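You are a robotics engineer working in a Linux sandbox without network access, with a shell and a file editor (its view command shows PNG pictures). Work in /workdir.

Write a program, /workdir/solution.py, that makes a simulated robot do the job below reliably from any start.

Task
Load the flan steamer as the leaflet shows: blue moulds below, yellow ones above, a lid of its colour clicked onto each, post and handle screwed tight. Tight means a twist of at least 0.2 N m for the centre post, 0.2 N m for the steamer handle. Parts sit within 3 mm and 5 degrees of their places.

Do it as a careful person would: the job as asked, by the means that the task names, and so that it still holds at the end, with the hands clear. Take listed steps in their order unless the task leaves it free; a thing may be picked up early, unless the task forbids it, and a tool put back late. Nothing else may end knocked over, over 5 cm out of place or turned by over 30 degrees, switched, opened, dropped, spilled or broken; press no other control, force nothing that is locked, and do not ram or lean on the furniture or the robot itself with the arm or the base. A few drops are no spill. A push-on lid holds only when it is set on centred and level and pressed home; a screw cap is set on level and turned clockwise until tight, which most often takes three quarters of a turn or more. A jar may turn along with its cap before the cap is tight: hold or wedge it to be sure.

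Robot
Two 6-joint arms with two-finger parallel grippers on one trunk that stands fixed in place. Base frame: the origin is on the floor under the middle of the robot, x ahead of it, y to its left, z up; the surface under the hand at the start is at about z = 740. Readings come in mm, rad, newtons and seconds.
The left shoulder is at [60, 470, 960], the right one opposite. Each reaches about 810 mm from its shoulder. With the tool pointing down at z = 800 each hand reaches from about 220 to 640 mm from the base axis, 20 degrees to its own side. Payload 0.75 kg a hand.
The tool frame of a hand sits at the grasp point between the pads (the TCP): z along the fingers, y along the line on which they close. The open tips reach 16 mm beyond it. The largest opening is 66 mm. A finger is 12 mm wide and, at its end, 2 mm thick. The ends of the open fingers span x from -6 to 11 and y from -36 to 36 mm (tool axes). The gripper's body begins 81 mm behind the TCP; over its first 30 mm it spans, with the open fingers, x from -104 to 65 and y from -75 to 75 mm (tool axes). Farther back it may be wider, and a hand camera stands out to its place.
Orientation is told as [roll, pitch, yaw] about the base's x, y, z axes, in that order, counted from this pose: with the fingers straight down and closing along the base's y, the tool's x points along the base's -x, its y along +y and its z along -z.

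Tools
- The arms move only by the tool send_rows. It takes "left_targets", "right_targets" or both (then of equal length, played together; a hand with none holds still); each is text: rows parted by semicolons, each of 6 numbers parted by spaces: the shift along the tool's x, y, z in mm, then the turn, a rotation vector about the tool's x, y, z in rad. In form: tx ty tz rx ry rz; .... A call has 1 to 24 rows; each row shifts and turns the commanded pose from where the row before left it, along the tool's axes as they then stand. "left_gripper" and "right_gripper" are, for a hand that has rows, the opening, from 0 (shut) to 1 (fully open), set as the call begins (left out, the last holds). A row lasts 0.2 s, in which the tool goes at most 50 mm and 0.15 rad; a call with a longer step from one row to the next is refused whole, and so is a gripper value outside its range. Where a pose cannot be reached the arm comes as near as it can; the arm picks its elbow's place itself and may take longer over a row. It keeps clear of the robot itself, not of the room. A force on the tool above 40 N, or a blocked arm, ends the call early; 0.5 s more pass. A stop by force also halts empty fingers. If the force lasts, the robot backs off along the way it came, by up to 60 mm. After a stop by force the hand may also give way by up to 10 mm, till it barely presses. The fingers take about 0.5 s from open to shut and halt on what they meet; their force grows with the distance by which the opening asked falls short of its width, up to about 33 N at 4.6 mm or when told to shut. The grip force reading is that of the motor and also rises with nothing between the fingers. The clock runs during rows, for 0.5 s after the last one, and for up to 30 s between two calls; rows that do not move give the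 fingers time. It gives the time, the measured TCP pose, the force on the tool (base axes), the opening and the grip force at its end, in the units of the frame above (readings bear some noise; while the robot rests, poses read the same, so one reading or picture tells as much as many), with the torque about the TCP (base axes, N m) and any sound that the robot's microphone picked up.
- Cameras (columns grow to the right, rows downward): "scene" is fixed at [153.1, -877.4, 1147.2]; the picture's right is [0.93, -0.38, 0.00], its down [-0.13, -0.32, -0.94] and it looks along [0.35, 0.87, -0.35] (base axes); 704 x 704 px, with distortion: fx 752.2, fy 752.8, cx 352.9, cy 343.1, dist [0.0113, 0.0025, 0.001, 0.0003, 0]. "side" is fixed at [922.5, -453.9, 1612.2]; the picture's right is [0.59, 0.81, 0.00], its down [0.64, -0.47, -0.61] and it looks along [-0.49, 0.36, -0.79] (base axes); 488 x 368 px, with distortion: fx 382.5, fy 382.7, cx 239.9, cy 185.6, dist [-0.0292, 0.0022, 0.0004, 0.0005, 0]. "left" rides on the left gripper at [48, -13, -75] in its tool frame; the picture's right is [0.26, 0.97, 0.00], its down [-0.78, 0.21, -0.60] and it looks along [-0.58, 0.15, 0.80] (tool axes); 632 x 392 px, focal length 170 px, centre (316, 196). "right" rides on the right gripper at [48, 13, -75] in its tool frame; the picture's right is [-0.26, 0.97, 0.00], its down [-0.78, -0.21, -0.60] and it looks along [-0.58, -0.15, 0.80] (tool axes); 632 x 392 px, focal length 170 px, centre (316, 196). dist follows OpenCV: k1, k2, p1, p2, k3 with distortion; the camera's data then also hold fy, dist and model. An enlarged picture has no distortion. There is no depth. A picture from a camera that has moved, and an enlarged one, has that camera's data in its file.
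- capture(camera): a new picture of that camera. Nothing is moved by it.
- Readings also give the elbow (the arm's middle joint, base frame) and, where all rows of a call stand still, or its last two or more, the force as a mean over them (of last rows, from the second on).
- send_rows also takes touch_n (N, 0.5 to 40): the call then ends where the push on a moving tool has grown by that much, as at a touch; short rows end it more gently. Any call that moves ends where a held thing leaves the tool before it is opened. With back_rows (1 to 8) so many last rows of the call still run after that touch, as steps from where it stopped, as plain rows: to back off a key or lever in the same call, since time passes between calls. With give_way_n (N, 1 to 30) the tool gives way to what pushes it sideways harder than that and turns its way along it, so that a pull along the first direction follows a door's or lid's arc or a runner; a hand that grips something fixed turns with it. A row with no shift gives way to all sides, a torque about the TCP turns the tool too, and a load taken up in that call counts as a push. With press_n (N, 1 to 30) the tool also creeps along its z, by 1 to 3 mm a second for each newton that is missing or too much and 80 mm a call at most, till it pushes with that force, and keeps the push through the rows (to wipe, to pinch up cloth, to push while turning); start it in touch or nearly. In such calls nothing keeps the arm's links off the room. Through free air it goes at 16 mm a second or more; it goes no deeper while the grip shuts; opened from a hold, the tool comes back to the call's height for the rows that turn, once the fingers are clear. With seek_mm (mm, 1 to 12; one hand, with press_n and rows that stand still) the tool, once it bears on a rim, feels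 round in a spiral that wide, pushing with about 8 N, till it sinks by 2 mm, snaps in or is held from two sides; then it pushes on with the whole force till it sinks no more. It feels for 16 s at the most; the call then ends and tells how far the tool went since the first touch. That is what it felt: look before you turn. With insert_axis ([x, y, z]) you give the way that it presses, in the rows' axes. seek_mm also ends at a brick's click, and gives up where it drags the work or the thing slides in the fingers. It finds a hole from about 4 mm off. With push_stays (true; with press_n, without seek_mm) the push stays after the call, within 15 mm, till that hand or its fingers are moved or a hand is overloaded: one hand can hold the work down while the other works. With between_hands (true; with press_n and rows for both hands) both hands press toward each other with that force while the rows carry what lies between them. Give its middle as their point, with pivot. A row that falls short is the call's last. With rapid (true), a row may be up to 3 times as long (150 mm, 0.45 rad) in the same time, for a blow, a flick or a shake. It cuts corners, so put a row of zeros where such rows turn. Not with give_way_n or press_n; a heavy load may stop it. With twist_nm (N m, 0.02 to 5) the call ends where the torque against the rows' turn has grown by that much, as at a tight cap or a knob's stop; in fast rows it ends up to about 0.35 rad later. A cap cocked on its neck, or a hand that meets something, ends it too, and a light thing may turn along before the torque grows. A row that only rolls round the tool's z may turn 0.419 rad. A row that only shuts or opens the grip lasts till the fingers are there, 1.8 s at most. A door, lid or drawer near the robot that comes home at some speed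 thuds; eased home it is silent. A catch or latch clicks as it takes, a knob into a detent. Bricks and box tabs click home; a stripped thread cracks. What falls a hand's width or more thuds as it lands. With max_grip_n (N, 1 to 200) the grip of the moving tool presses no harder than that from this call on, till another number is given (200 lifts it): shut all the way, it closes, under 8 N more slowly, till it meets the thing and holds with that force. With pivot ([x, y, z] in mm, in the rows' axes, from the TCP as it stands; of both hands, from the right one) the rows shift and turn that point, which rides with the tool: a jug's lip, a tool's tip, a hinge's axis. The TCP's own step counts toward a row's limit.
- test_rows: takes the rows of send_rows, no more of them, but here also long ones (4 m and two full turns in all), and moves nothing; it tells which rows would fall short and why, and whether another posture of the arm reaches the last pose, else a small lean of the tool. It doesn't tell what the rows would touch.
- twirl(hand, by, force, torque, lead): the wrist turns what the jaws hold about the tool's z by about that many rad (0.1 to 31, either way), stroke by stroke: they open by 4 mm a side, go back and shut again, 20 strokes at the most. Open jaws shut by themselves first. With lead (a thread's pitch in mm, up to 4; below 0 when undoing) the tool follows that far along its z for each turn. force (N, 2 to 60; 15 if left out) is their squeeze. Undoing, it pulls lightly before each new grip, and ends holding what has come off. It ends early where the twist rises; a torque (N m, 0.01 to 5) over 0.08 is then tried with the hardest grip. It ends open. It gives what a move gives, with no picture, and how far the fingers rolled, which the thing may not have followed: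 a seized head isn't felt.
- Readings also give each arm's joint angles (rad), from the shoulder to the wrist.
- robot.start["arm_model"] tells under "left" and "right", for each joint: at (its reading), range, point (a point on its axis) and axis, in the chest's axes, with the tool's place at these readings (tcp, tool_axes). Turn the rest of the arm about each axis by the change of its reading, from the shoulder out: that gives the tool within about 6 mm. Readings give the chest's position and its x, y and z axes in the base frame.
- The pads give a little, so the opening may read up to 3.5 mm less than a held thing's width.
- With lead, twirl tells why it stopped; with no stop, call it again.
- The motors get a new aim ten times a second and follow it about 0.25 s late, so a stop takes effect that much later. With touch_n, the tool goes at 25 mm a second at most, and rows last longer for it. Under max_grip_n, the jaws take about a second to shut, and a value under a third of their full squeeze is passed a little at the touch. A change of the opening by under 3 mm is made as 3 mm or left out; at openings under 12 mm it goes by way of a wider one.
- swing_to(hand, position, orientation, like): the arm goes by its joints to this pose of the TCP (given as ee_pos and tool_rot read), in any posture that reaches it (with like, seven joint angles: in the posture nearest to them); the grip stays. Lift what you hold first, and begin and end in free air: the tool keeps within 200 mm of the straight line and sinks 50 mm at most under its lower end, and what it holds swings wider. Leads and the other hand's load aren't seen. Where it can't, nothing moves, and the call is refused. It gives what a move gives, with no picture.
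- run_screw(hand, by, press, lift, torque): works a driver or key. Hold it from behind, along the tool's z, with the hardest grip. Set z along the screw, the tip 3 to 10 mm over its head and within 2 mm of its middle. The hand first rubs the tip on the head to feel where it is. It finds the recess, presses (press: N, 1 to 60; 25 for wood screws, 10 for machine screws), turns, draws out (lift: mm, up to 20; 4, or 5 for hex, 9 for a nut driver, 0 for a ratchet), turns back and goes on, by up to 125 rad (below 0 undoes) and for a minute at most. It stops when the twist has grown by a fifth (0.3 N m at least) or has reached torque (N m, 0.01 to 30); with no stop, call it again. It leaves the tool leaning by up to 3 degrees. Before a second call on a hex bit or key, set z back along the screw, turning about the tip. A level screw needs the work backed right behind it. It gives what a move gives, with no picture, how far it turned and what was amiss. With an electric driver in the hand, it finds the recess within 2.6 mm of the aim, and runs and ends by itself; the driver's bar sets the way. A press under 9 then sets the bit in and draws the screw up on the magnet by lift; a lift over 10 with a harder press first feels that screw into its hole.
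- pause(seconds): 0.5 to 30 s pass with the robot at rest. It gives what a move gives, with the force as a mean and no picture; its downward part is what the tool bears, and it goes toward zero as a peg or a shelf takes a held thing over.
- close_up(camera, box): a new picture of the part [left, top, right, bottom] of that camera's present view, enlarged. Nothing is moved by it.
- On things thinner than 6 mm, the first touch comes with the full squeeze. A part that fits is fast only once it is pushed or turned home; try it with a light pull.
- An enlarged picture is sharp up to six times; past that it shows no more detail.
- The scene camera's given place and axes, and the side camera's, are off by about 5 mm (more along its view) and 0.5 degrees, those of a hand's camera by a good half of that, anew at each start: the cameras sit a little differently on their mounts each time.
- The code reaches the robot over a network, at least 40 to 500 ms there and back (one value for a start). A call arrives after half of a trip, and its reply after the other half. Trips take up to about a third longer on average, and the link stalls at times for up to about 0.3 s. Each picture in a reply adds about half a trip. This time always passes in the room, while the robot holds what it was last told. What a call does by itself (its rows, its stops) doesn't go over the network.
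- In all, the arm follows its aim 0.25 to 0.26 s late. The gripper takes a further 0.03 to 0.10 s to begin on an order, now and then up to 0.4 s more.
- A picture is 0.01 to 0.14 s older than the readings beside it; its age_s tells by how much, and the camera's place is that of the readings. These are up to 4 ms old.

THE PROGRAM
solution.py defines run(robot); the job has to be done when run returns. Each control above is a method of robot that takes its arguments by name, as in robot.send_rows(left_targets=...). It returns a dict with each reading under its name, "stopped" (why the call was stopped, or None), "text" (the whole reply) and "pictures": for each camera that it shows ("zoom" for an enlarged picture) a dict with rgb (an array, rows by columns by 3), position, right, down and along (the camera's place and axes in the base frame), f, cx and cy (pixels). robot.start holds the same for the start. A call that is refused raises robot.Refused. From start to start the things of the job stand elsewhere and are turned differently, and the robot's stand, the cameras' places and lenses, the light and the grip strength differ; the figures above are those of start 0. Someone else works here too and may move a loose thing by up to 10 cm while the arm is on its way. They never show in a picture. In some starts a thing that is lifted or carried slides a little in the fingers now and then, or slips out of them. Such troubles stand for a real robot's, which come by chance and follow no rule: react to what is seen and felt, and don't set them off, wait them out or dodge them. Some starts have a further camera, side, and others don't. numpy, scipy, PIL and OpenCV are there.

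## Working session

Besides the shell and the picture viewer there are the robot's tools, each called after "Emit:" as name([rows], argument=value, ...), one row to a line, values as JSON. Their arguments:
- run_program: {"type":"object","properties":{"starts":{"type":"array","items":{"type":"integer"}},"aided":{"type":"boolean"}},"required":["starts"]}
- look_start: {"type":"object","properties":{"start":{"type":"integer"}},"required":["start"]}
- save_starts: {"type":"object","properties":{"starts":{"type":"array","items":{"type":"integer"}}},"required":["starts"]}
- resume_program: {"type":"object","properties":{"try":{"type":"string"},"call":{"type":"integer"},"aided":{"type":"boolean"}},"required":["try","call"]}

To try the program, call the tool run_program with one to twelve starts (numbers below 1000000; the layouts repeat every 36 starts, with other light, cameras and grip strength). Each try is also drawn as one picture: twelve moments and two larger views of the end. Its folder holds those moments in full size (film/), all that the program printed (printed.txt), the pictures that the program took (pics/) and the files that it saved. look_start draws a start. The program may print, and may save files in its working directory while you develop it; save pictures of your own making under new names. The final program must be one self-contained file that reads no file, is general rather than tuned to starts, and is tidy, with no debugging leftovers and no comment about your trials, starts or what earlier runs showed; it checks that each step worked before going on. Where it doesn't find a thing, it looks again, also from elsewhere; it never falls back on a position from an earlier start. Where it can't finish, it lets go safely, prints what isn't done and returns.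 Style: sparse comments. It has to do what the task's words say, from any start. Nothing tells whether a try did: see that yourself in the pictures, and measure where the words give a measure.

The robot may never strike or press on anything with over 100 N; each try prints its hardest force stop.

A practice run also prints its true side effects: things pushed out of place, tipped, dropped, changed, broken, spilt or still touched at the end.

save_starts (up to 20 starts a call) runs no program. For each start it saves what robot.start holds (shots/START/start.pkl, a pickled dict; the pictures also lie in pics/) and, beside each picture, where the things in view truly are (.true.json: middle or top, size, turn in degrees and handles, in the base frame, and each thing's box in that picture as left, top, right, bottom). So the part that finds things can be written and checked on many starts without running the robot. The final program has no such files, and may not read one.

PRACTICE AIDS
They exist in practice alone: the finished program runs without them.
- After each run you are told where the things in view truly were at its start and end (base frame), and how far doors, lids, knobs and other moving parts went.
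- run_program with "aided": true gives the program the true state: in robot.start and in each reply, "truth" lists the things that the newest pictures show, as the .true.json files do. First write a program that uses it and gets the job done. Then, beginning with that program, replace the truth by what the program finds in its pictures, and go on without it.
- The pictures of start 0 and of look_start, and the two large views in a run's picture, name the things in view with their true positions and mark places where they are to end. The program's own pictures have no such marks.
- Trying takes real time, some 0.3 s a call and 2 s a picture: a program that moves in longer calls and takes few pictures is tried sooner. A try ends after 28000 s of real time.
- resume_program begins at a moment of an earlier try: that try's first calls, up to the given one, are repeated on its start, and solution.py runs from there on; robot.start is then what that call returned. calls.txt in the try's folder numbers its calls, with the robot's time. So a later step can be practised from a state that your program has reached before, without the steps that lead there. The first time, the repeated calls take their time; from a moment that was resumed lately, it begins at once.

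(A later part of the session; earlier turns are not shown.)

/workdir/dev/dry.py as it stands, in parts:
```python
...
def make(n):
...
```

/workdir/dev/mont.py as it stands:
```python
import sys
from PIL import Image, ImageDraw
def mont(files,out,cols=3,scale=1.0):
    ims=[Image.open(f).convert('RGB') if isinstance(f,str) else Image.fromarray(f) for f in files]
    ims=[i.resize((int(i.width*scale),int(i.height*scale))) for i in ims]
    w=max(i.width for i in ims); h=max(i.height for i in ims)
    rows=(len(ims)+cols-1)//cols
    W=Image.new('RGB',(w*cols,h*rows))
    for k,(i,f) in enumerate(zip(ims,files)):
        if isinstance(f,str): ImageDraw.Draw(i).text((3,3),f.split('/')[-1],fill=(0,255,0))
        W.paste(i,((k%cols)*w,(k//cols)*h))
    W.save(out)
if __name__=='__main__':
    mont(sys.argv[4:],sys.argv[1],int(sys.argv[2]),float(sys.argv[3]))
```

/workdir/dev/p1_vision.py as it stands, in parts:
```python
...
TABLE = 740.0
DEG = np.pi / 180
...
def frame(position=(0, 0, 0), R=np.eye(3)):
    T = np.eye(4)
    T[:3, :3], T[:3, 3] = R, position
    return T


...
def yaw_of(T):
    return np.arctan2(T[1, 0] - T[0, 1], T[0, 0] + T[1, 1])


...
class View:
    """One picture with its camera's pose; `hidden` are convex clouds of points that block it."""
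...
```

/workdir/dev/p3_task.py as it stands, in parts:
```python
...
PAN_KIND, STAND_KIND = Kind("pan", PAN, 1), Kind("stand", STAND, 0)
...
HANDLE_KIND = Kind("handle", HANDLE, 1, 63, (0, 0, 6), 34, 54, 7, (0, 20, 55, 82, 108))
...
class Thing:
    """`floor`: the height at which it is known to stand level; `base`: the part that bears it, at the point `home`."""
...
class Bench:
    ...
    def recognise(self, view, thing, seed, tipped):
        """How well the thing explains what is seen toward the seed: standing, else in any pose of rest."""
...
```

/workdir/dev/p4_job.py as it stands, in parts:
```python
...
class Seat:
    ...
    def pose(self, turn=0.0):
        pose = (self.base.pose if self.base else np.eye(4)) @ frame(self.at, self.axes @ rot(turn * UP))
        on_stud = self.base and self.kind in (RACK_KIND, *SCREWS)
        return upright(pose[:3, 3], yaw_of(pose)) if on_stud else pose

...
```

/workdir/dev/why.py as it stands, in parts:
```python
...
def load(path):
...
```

View /workdir/dev/m.png

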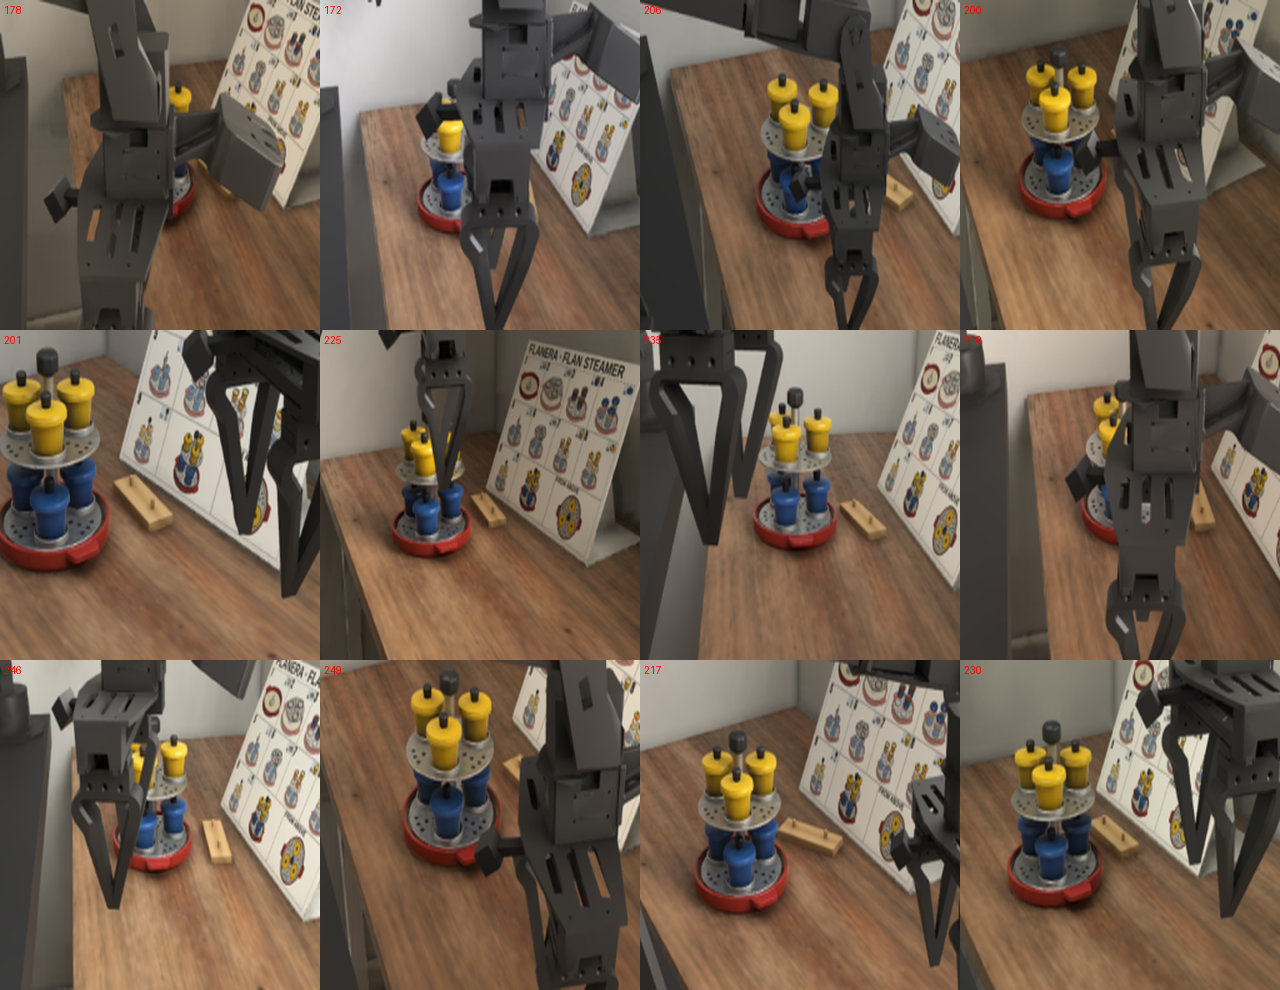

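View /workdir/runs/047_start206/film.png

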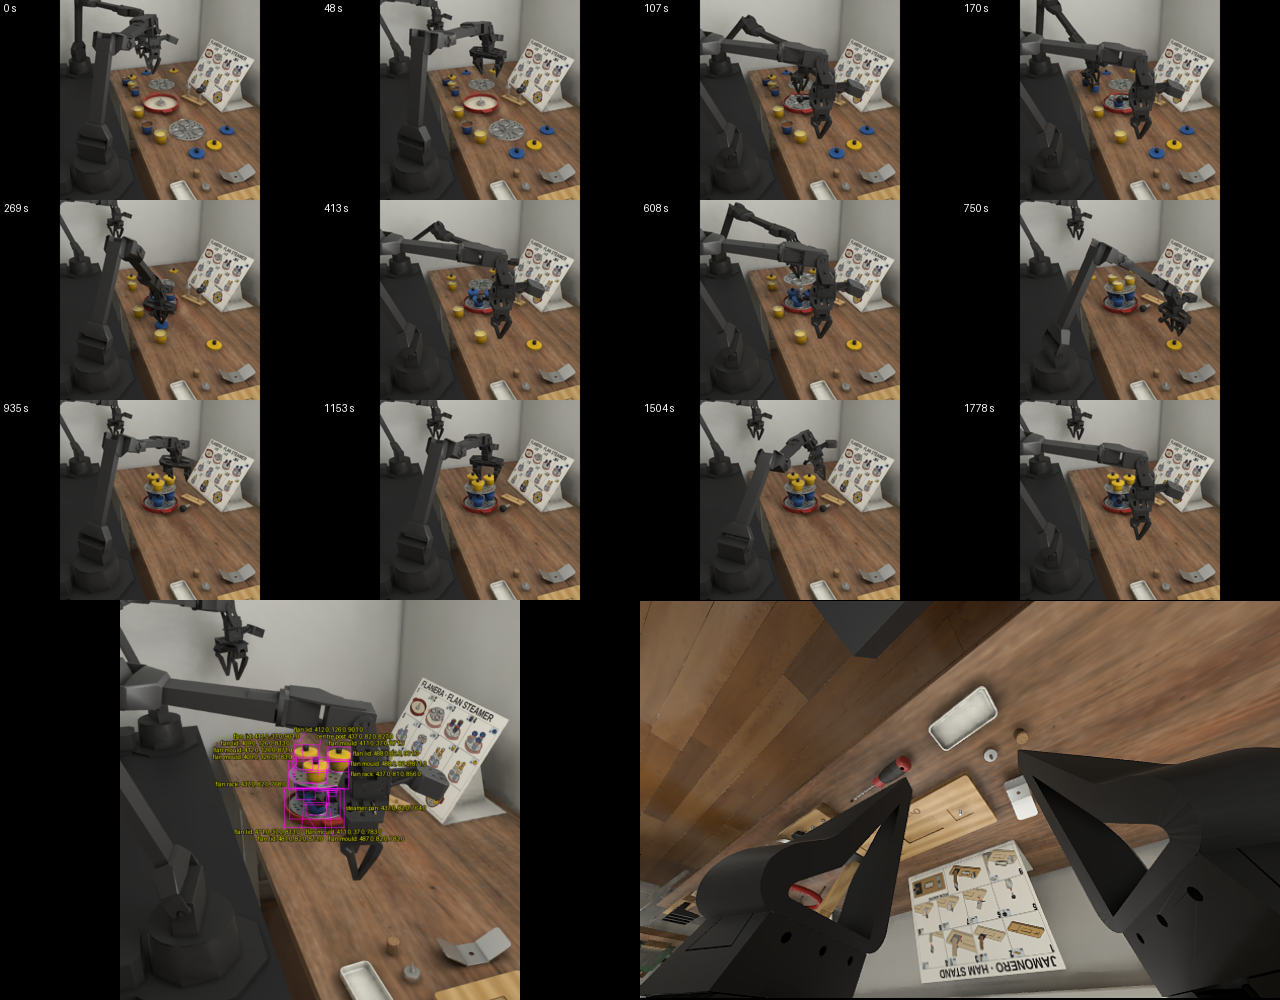

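```bash
cd /workdir/dev; F=""; for s in 172 225 216 246; do F="$F $(ls ../runs/047_start$s/pics/*zoom.png | tail -1)"; done; python mont.py m.png 2 1 $F; cd ../runs/047_start206; grep -n "" calls.txt | awk '$2>440 && $2<620' | cut -d: -f2 | awk '{printf "%s:%s:%s ", $1,$2,substr($4,1,4)}'; echo; ls pics | grep -c png; head -3 calls.txt; ls pics/*.true.json 2>/dev/null | head -3
```

```text
304:440.8:send 305:447.5:send 306:449.2:send 307:453.1:send 308:454.5:send 309:459.6:send 310:460.9:send 311:464.8:send 312:466.3:send 313:472.7:send 314:474.0:send 315:477.9:send 316:479.4:send 317:487.1:send 318:492.7:send 319:496.2:send 320:497.9:send 321:499.0:swin 322:500.8:send 323:502.3:send 324:503.6:send 325:504.9:send 326:506.2:send 327:507.5:send 328:508.9:send 329:510.3:send 330:511.6:send 331:512.8:send 332:514.3:send 333:516.6:send 334:519.0:send 335:519.5:clos 336:552.1:send 337:552.5:clos 338:553.0:capt 339:554.8:send 340:555.2:clos 341:556.9:send 342:558.9:send 343:560.4:send 344:560.8:clos 345:563.8:send 346:564.9:swin 347:566.6:send 348:571.0:send 349:574.8:send 350:575.2:capt 351:575.8:clos 352:584.0:send 353:587.6:send 354:588.0:clos 355:590.2:send 356:590.6:clos 357:591.5:capt 358:595.0:send 359:595.6:clos 360:596.4:capt 361:598.2:send 362:598.6:clos 363:600.3:send 364:601.8:send 365:603.3:send 366:603.6:clos 367:607.1:send 368:607.5:clos 369:608.1:capt 370:609.8:send 371:610.2:clos 372:611.7:send 373:612.1:clos 374:613.6:send 375:614.0:clos 376:615.5:send 377:616.0:clos 378:617.6:send 379:619.5:send 
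414
1 1.1 s swing_to
2 2.2 s swing_to
3 5.7 s send_rows
```

View /workdir/dev/m.png

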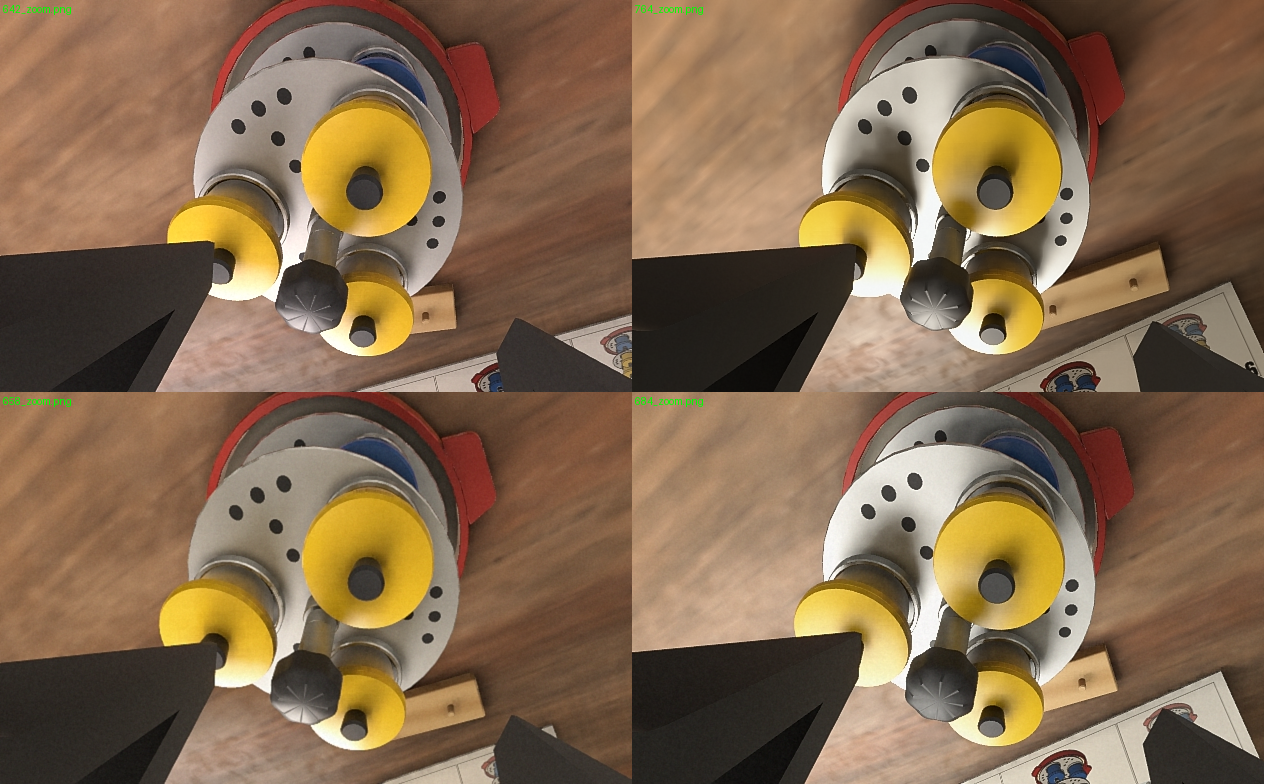

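```bash
cd /workdir/dev; cp ../solution.py bak047/solution.py; cd ../runs/047_start206/pics; python - <<'E'
import json,glob
for f in sorted(glob.glob('*.json')):
    j=json.load(open(f)); n=int(f[:3])
    if 355<n<385 or 600<n<660: print(f,[round(v) for v in j['position']],round(j.get('f',0)),j.get('time'))
E
cd /workdir/dev; cat dry.py; ls lying.pkl geo5*.py; sed -n 1,40p geo5b.py
```

```text
379_zoom.json [358, 160, 1027] 381 None
382_zoom.json [563, 77, 896] 332 None
383_left.json [563, 77, 896] 170 None
601_zoom.json [354, 160, 977] 360 None
603_zoom.json [360, 165, 978] 356 None
608_zoom.json [344, 177, 1076] 372 None
613_right.json [407, -136, 1012] 170 None
614_zoom.json [407, -136, 1012] 349 None
618_right.json [408, -136, 1013] 170 None
619_zoom.json [408, -136, 1013] 350 None
623_right.json [409, -136, 1013] 170 None
624_zoom.json [409, -136, 1013] 353 None
625_zoom.json [409, -135, 1014] 367 None
630_right.json [407, -139, 1013] 170 None
631_zoom.json [407, -139, 1013] 350 None
632_zoom.json [406, -140, 1014] 366 None
633_zoom.json [406, -140, 1014] 725 None
636_left.json [332, -26, 1014] 170 None
637_zoom.json [332, -26, 1014] 242 None
638_zoom.json [332, -26, 1014] 517 None
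639_zoom.json [332, -27, 1014] 450 None
643_right.json [431, -28, 1014] 170 None
644_right.json [431, -28, 1014] 170 None
645_zoom.json [431, -27, 1014] 366 None
646_zoom.json [431, -27, 1014] 355 None
648_right.json [381, -92, 1012] 170 None
649_zoom.json [381, -92, 1012] 288 None
650_zoom.json [380, -91, 1014] 402 None
654_right.json [406, -140, 1011] 170 None
655_zoom.json [406, -140, 1011] 349 None
656_zoom.json [406, -140, 1012] 366 None
659_left.json [332, -25, 1014] 170 None
import sys,pickle,time
for f in ('p1_vision.py','p2_arm.py','p3_task.py','p4_job.py'): exec(open(f).read())
from layouts import layout
log=record=show=mark=lambda *a,**k:None
class R: pass
def make(n):
    r=R(); r.start=pickle.load(open(f'../shots/{n}/start.pkl','rb')); job=Job(r); cnt={'flan mould':0,'flan lid':0}
    for t in layout(n):
        c=t['centre']; k={'steamer pan':PAN_KIND,'flan rack':RACK_KIND,'centre post':POST_KIND}.get(t['name'])
        if k is None:
            cnt[t['name']]+=1; k=(MOULD_KINDS if 'mould' in t['name'] else LID_KINDS)[['blue','yellow'][cnt[t['name']]%2]]
        z=STAND_TOP if k is POST_KIND else TABLE
        job.things.append(Thing(k,upright((c[0],c[1],z),(t['yaw']+90)*DEG*(k is RACK_KIND)),z))
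        if k is POST_KIND:
            h=np.array([c[0],c[1],z])+polar(81,t['yaw']*DEG); job.things+=[Thing(HANDLE_KIND,upright(h),z),Thing(STAND_KIND,upright([*h[:2],TABLE],t['yaw']*DEG+np.pi))]
    pass
    return job
def dry(n):
    job=make(n); out=[]; st={}
    def pick(arm,thing,grasp,learn=True):
        thing.held,arm.load=inv(grasp),thing; st['t']=thing; thing.floor=None; st['hand']=thing.level()@grasp
        out.append('%s:%s%d/%d'%(thing.kind.name.split()[-1][:1].upper(),arm.name[0],round(np.arcsin(-grasp[2,0])/DEG),wrap(azimuth_of(st['hand'])-arm.bearing(thing.at))/DEG))
    def insert(arm,seat):
        t=arm.load; turn=job.posture(arm,t,seat.pose(),inv(t.held),seat.base)[1]; t.pose=seat.pose(turn); out[-1]+='>%d'%(wrap(azimuth_of(t.pose@inv(t.held))-arm.bearing(t.at))/DEG); arm.load=None; st['pose']=t.pose
    def aside(arm,lying,*seats):
        t=arm.load; t.pose=next(iter(seats)).pose(); t.floor=TABLE; arm.load=None; out[-1]+='>T(%d,%d)'%tuple(t.at[:2])
    def check(arm,t,seat): t.pose=st['pose']; job.adopt(t,seat)
    def align(r):
        r.aligned_with=len(job.family(r))
        if r.aligned_with>1: return
        a,t,h=job.stroke(r,0.5); r.pose=upright(r.at); out.append('[%s%d,%.1f]'%(a.name[0],t/DEG+.5,h))
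    def tighten(s):
        s.pose=upright(apply(s.base.pose,HUB*UP)); a,t,h=job.stroke(s,0); s.tight=True; out.append('[%s%d,%.1f]'%(a.name[0],t/DEG+.5,h))
    no=lambda *a,**k:None
    job.pick,job.insert,job.set_aside,job.check,job.align,job.tighten=pick,insert,aside,check,align,tighten
    job.tune=job.look_at_stud=job.let_go=no; job.click_on=lambda arm,seat: check(arm,st['t'],seat)
    t0=time.time()
    try:
        while job.to_do() and len(out)<40:
            w,step,sub=job.to_do(); step(sub)
    except Trouble as e: out.append('FAIL '+str(e))
    print(n,'%.0fs'%(time.time()-t0),*out,flush=True)
if __name__=='__main__':
    for n in sys.argv[1:]: dry(int(n))
geo5.py
geo5b.py
lying.pkl
from geo1 import *
from base0 import pose
np.set_printoptions(linewidth=200,suppress=True,precision=2)
Ms=[]
for i in range(20):
    S=load(f'../shots/{i}/start.pkl'); Ms.append([np.linalg.inv(pose(S,h))@camT(S['pictures'][h]) for h in('left','right')])
M=np.mean(Ms,0); print(M.round(4).tolist()); print(np.std(Ms,0)[0].round(4).tolist())
def sub(p,w):
    """sub-pixel silhouette points"""
    g=cv2.GaussianBlur(cv2.cvtColor(p['rgb'],cv2.COLOR_RGB2GRAY).astype(np.float32),(0,0),0.8)
    g=cv2.resize(g,None,fx=3,fy=3,interpolation=cv2.INTER_CUBIC); m=(g<0.5*(np.percentile(g,80)+25)).astype(np.uint8)
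    cs,_=cv2.findContours(m,cv2.RETR_EXTERNAL,cv2.CHAIN_APPROX_NONE)
    P=np.concatenate([c[:,0] for c in cs if cv2.contourArea(c)>20000])/3-1/3
    return P[(P[:,0]>3)&(P[:,0]<628)&(P[:,1]<330)&(P[:,1]>60)][::6]
V=[load(f'../runs/007_start0/ownz{i}.pkl') for i in range(4)]; W=[65.9,46,26,10.1]; PS=[sub(p,w) for p,w in zip(V,W)]
def pts(g,w,s):
    xa,xb,zt,t0,ka,kb,m,gap,sl=g; D=45
    return np.array([[x,s*(w/2+gap+sl*(zt-z)+y),z] for x,z,t in((xa,zt,t0),(xb,zt,t0),(xa+ka*D,zt-D,t0+m*D),(xb-kb*D,zt-D,t0+m*D)) for y in (0,t)])
def res(z):
    T=M[0].copy(); T[1,3]+=z[7]; T[:3,:3]=Rot.from_rotvec([z[8],0,z[10]]).as_matrix()@T[:3,:3]; out=[]
    for p,w,P in zip(V,W,PS):
        H=[cv2.convexHull(proj(p,T,pts(np.r_[z[:7],z[9]*100,z[11]],w,s)).astype(np.float32)*1) for s in(1,-1)]
        for a in P:
            d=[cv2.pointPolygonTest(h,(float(a[0]),float(a[1])),True) for h in H]; out.append(max(d))
    return np.r_[out,z[[8,10]]/0.005]
s=least_squares(res,[6,-4,10,1.5,.2,.13,.4,2,0,0,0,0],loss='cauchy',f_scale=1,diff_step=None,x_scale=[1,1,1,1,.03,.03,.03,1,.003,.003,.003,.01],jac=lambda z:np.array([(res(z+e)-res(z-e))/(2*e.sum()) for e in np.diag([.03]*4+[.001]*3+[.03]+[1e-4]*4)]).T)
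print(s.x.round(4).tolist(),np.median(np.abs(s.fun)))
```

```bash
cd /workdir/dev; P=../runs/047_start206/pics; ls $P | grep png | awk -F_ '$1>383 && $1<425' | tr '\n' ' '; python mont.py m.png 2 1 $P/387_zoom.png $P/39[0-9]_*.png $P/633_zoom.png $P/650_zoom.png 2>&1 | tail -1
```

```text
385_zoom.png 389_zoom.png 395_right.png 396_zoom.png 400_zoom.png 402_zoom.png 403_scene.png 405_zoom.png 406_left.png 408_zoom.png 412_zoom.png 414_zoom.png 415_scene.png 417_zoom.png 419_zoom.png 421_zoom.png 423_zoom.png FileNotFoundError: [Errno 2] No such file or directory: '../runs/047_start206/pics/387_zoom.png'
```

```bash
cd /workdir/dev; P=../runs/047_start206/pics; python mont.py m.png 2 1 $P/389_zoom.png $P/396_zoom.png $P/633_zoom.png $P/650_zoom.png; cat > hp.py <<'E'
import json,sys
exec(open('dry.py').read().split("if __name__")[0])
from PIL import Image
np.set_printoptions(linewidth=200,suppress=True,precision=1)
job=make(26); job.things=[t for t in job.things if t.kind in (PAN_KIND,STAND_KIND)]
for n in ('396_zoom','633_zoom','650_zoom'):
    p='../runs/047_start206/pics/'+n; j=json.load(open(p+'.json')); j['rgb']=np.array(Image.open(p+'.png').convert('RGB'))
    v=View(j,frame(j['position'],np.transpose([j[k] for k in('right','down','along')])))
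    ray=v.pose[:3,:3]@np.array([(316-j['cx'])/j['f'],(196-j['cy'])/j['f'],1]); seed=v.pose[:3,3]+ray*(TABLE+15-v.pose[2,3])/ray[2]
    s,f,t=job.recognise(v,Thing(HANDLE_KIND,np.eye(4)),seed,True); print(n,seed,round(s,2),f.pose[:3,3],f.pose[:3,2]*100)
print([(t.kind.name,t.at,yaw_of(t.pose)/DEG) for t in job.things])
E
python hp.py
```

```text
396_zoom [489.9  -7.7 755. ] 0.83 [570.2  26.8 754.6] [-75.5 -63.9  14.7]
633_zoom [695. 163. 755.] 0.32 [694.5 206.9 779.2] [ 71.4 -63.7 -29.1]
650_zoom [507.7 -10.3 755. ] 0.97 [570.1  28.3 755.4] [-75.9 -63.5  14.5]
[('pan', array([440.,  80., 740.]), np.float64(0.0)), ('stand', array([639.9,  29. , 740. ]), np.float64(114.0))]
```

View /workdir/dev/m.png

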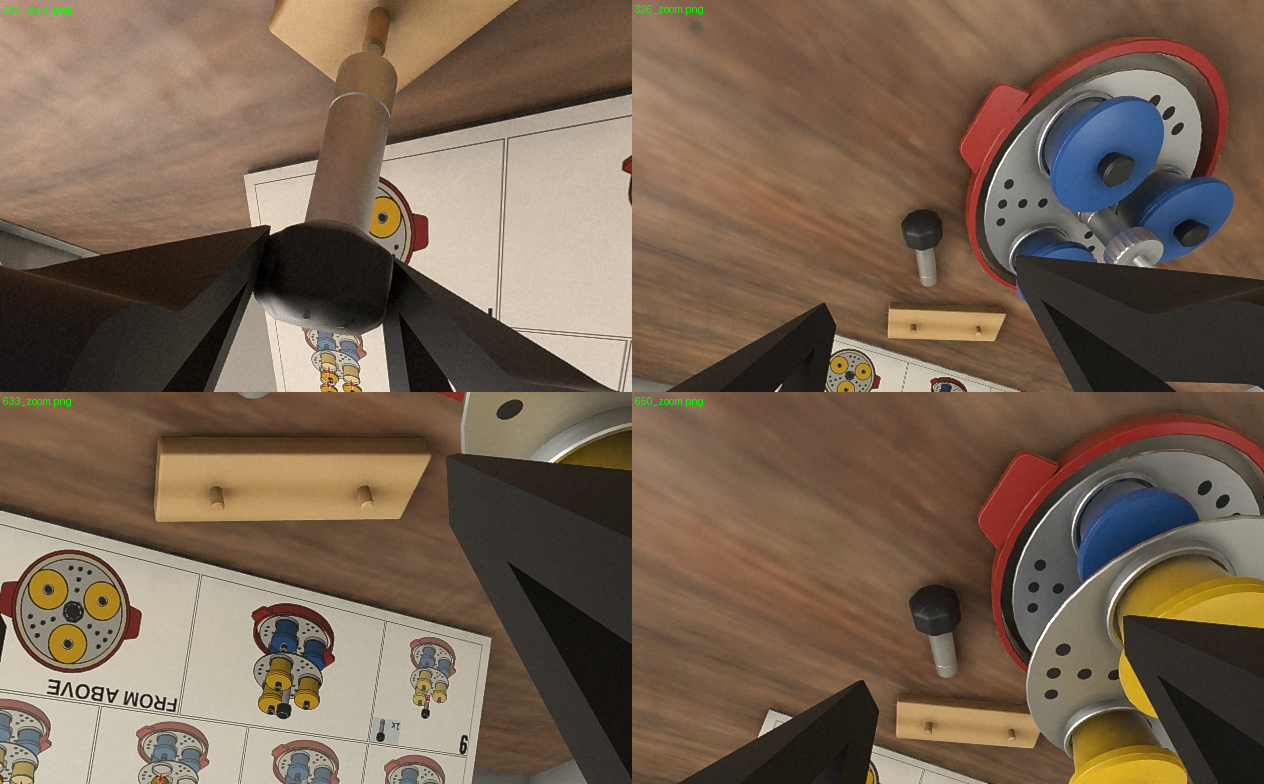

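```bash
cd /workdir; cmp solution.py dev/bak047/solution.py && echo same; wc -l solution.py dev/p*.py; grep -n "#" solution.py | head -80
```

```text
same
  1813 solution.py
   411 dev/p1_v2.py
   411 dev/p1_vision.py
   336 dev/p2_arm.py
   494 dev/p3_task.py
   354 dev/p3_v1.py
   447 dev/p3_v2.py
   605 dev/p4_job.py
   551 dev/p4_v2.py
    17 dev/play.py
    17 dev/plot.py
  5456 total
13:# ---------------------------------------------------------------- geometry
78:# ---------------------------------------------------------------- shapes of the parts
80:# Look of each material: log(R/G), log(B/G), and darkness.
167:# ---------------------------------------------------------------- pictures
414:# ---------------------------------------------------------------- the arms
418:PLINTH = np.array([185.0, TABLE + 80])  # x and z of the front edge of the robot's own stand
707:        # The wrist's joints stick and slip, so small turns are left out and the others make up for them.
747:# ---------------------------------------------------------------- the things on the table
769:# What gives each kind away in a wide picture: a hue, as a ring or disc at some height.
773:         ("grey", (23, 31), MOULD_HEIGHT, [MOULD_KINDS["blue"]]),  # from above, only the rim shows
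890:    # ---- travelling
934:        if apart(*corners) > 130:  # keep in front of the leaflet
958:    # ---- looking
1049:    # ---- searching
1229:# ---------------------------------------------------------------- the job
1238:TIGHT = 0.24  # N m, with some to spare
1239:FREE_RUN = 17.5  # rad of thread before a screw comes near its seat
1240:DRAG = 0.8 * DEG  # how far a rack turns along as the screw on it gets tight
1285:    # ---- planning
1295:        in_room = (body @ [1, 0, -0.4] + 0.4 * TABLE < max(pose[0, 3] + 20, 650)).all()  # the leaflet leans back
1360:    # ---- moving a thing
1375:        if arm.hand[2, 3] > (thing.pose @ grasp)[2, 3] + 6:  # the fingertips bear on something
1407:        elif search > 10 and self.pan_change(self.scene) > 0.08 * 3 ** self.alarms:  # a rack hides its seat
1494:    # ---- the steps
1754:                if isinstance(trouble, Astray):  # the load waits to one side while the free hand finds the steamer
```

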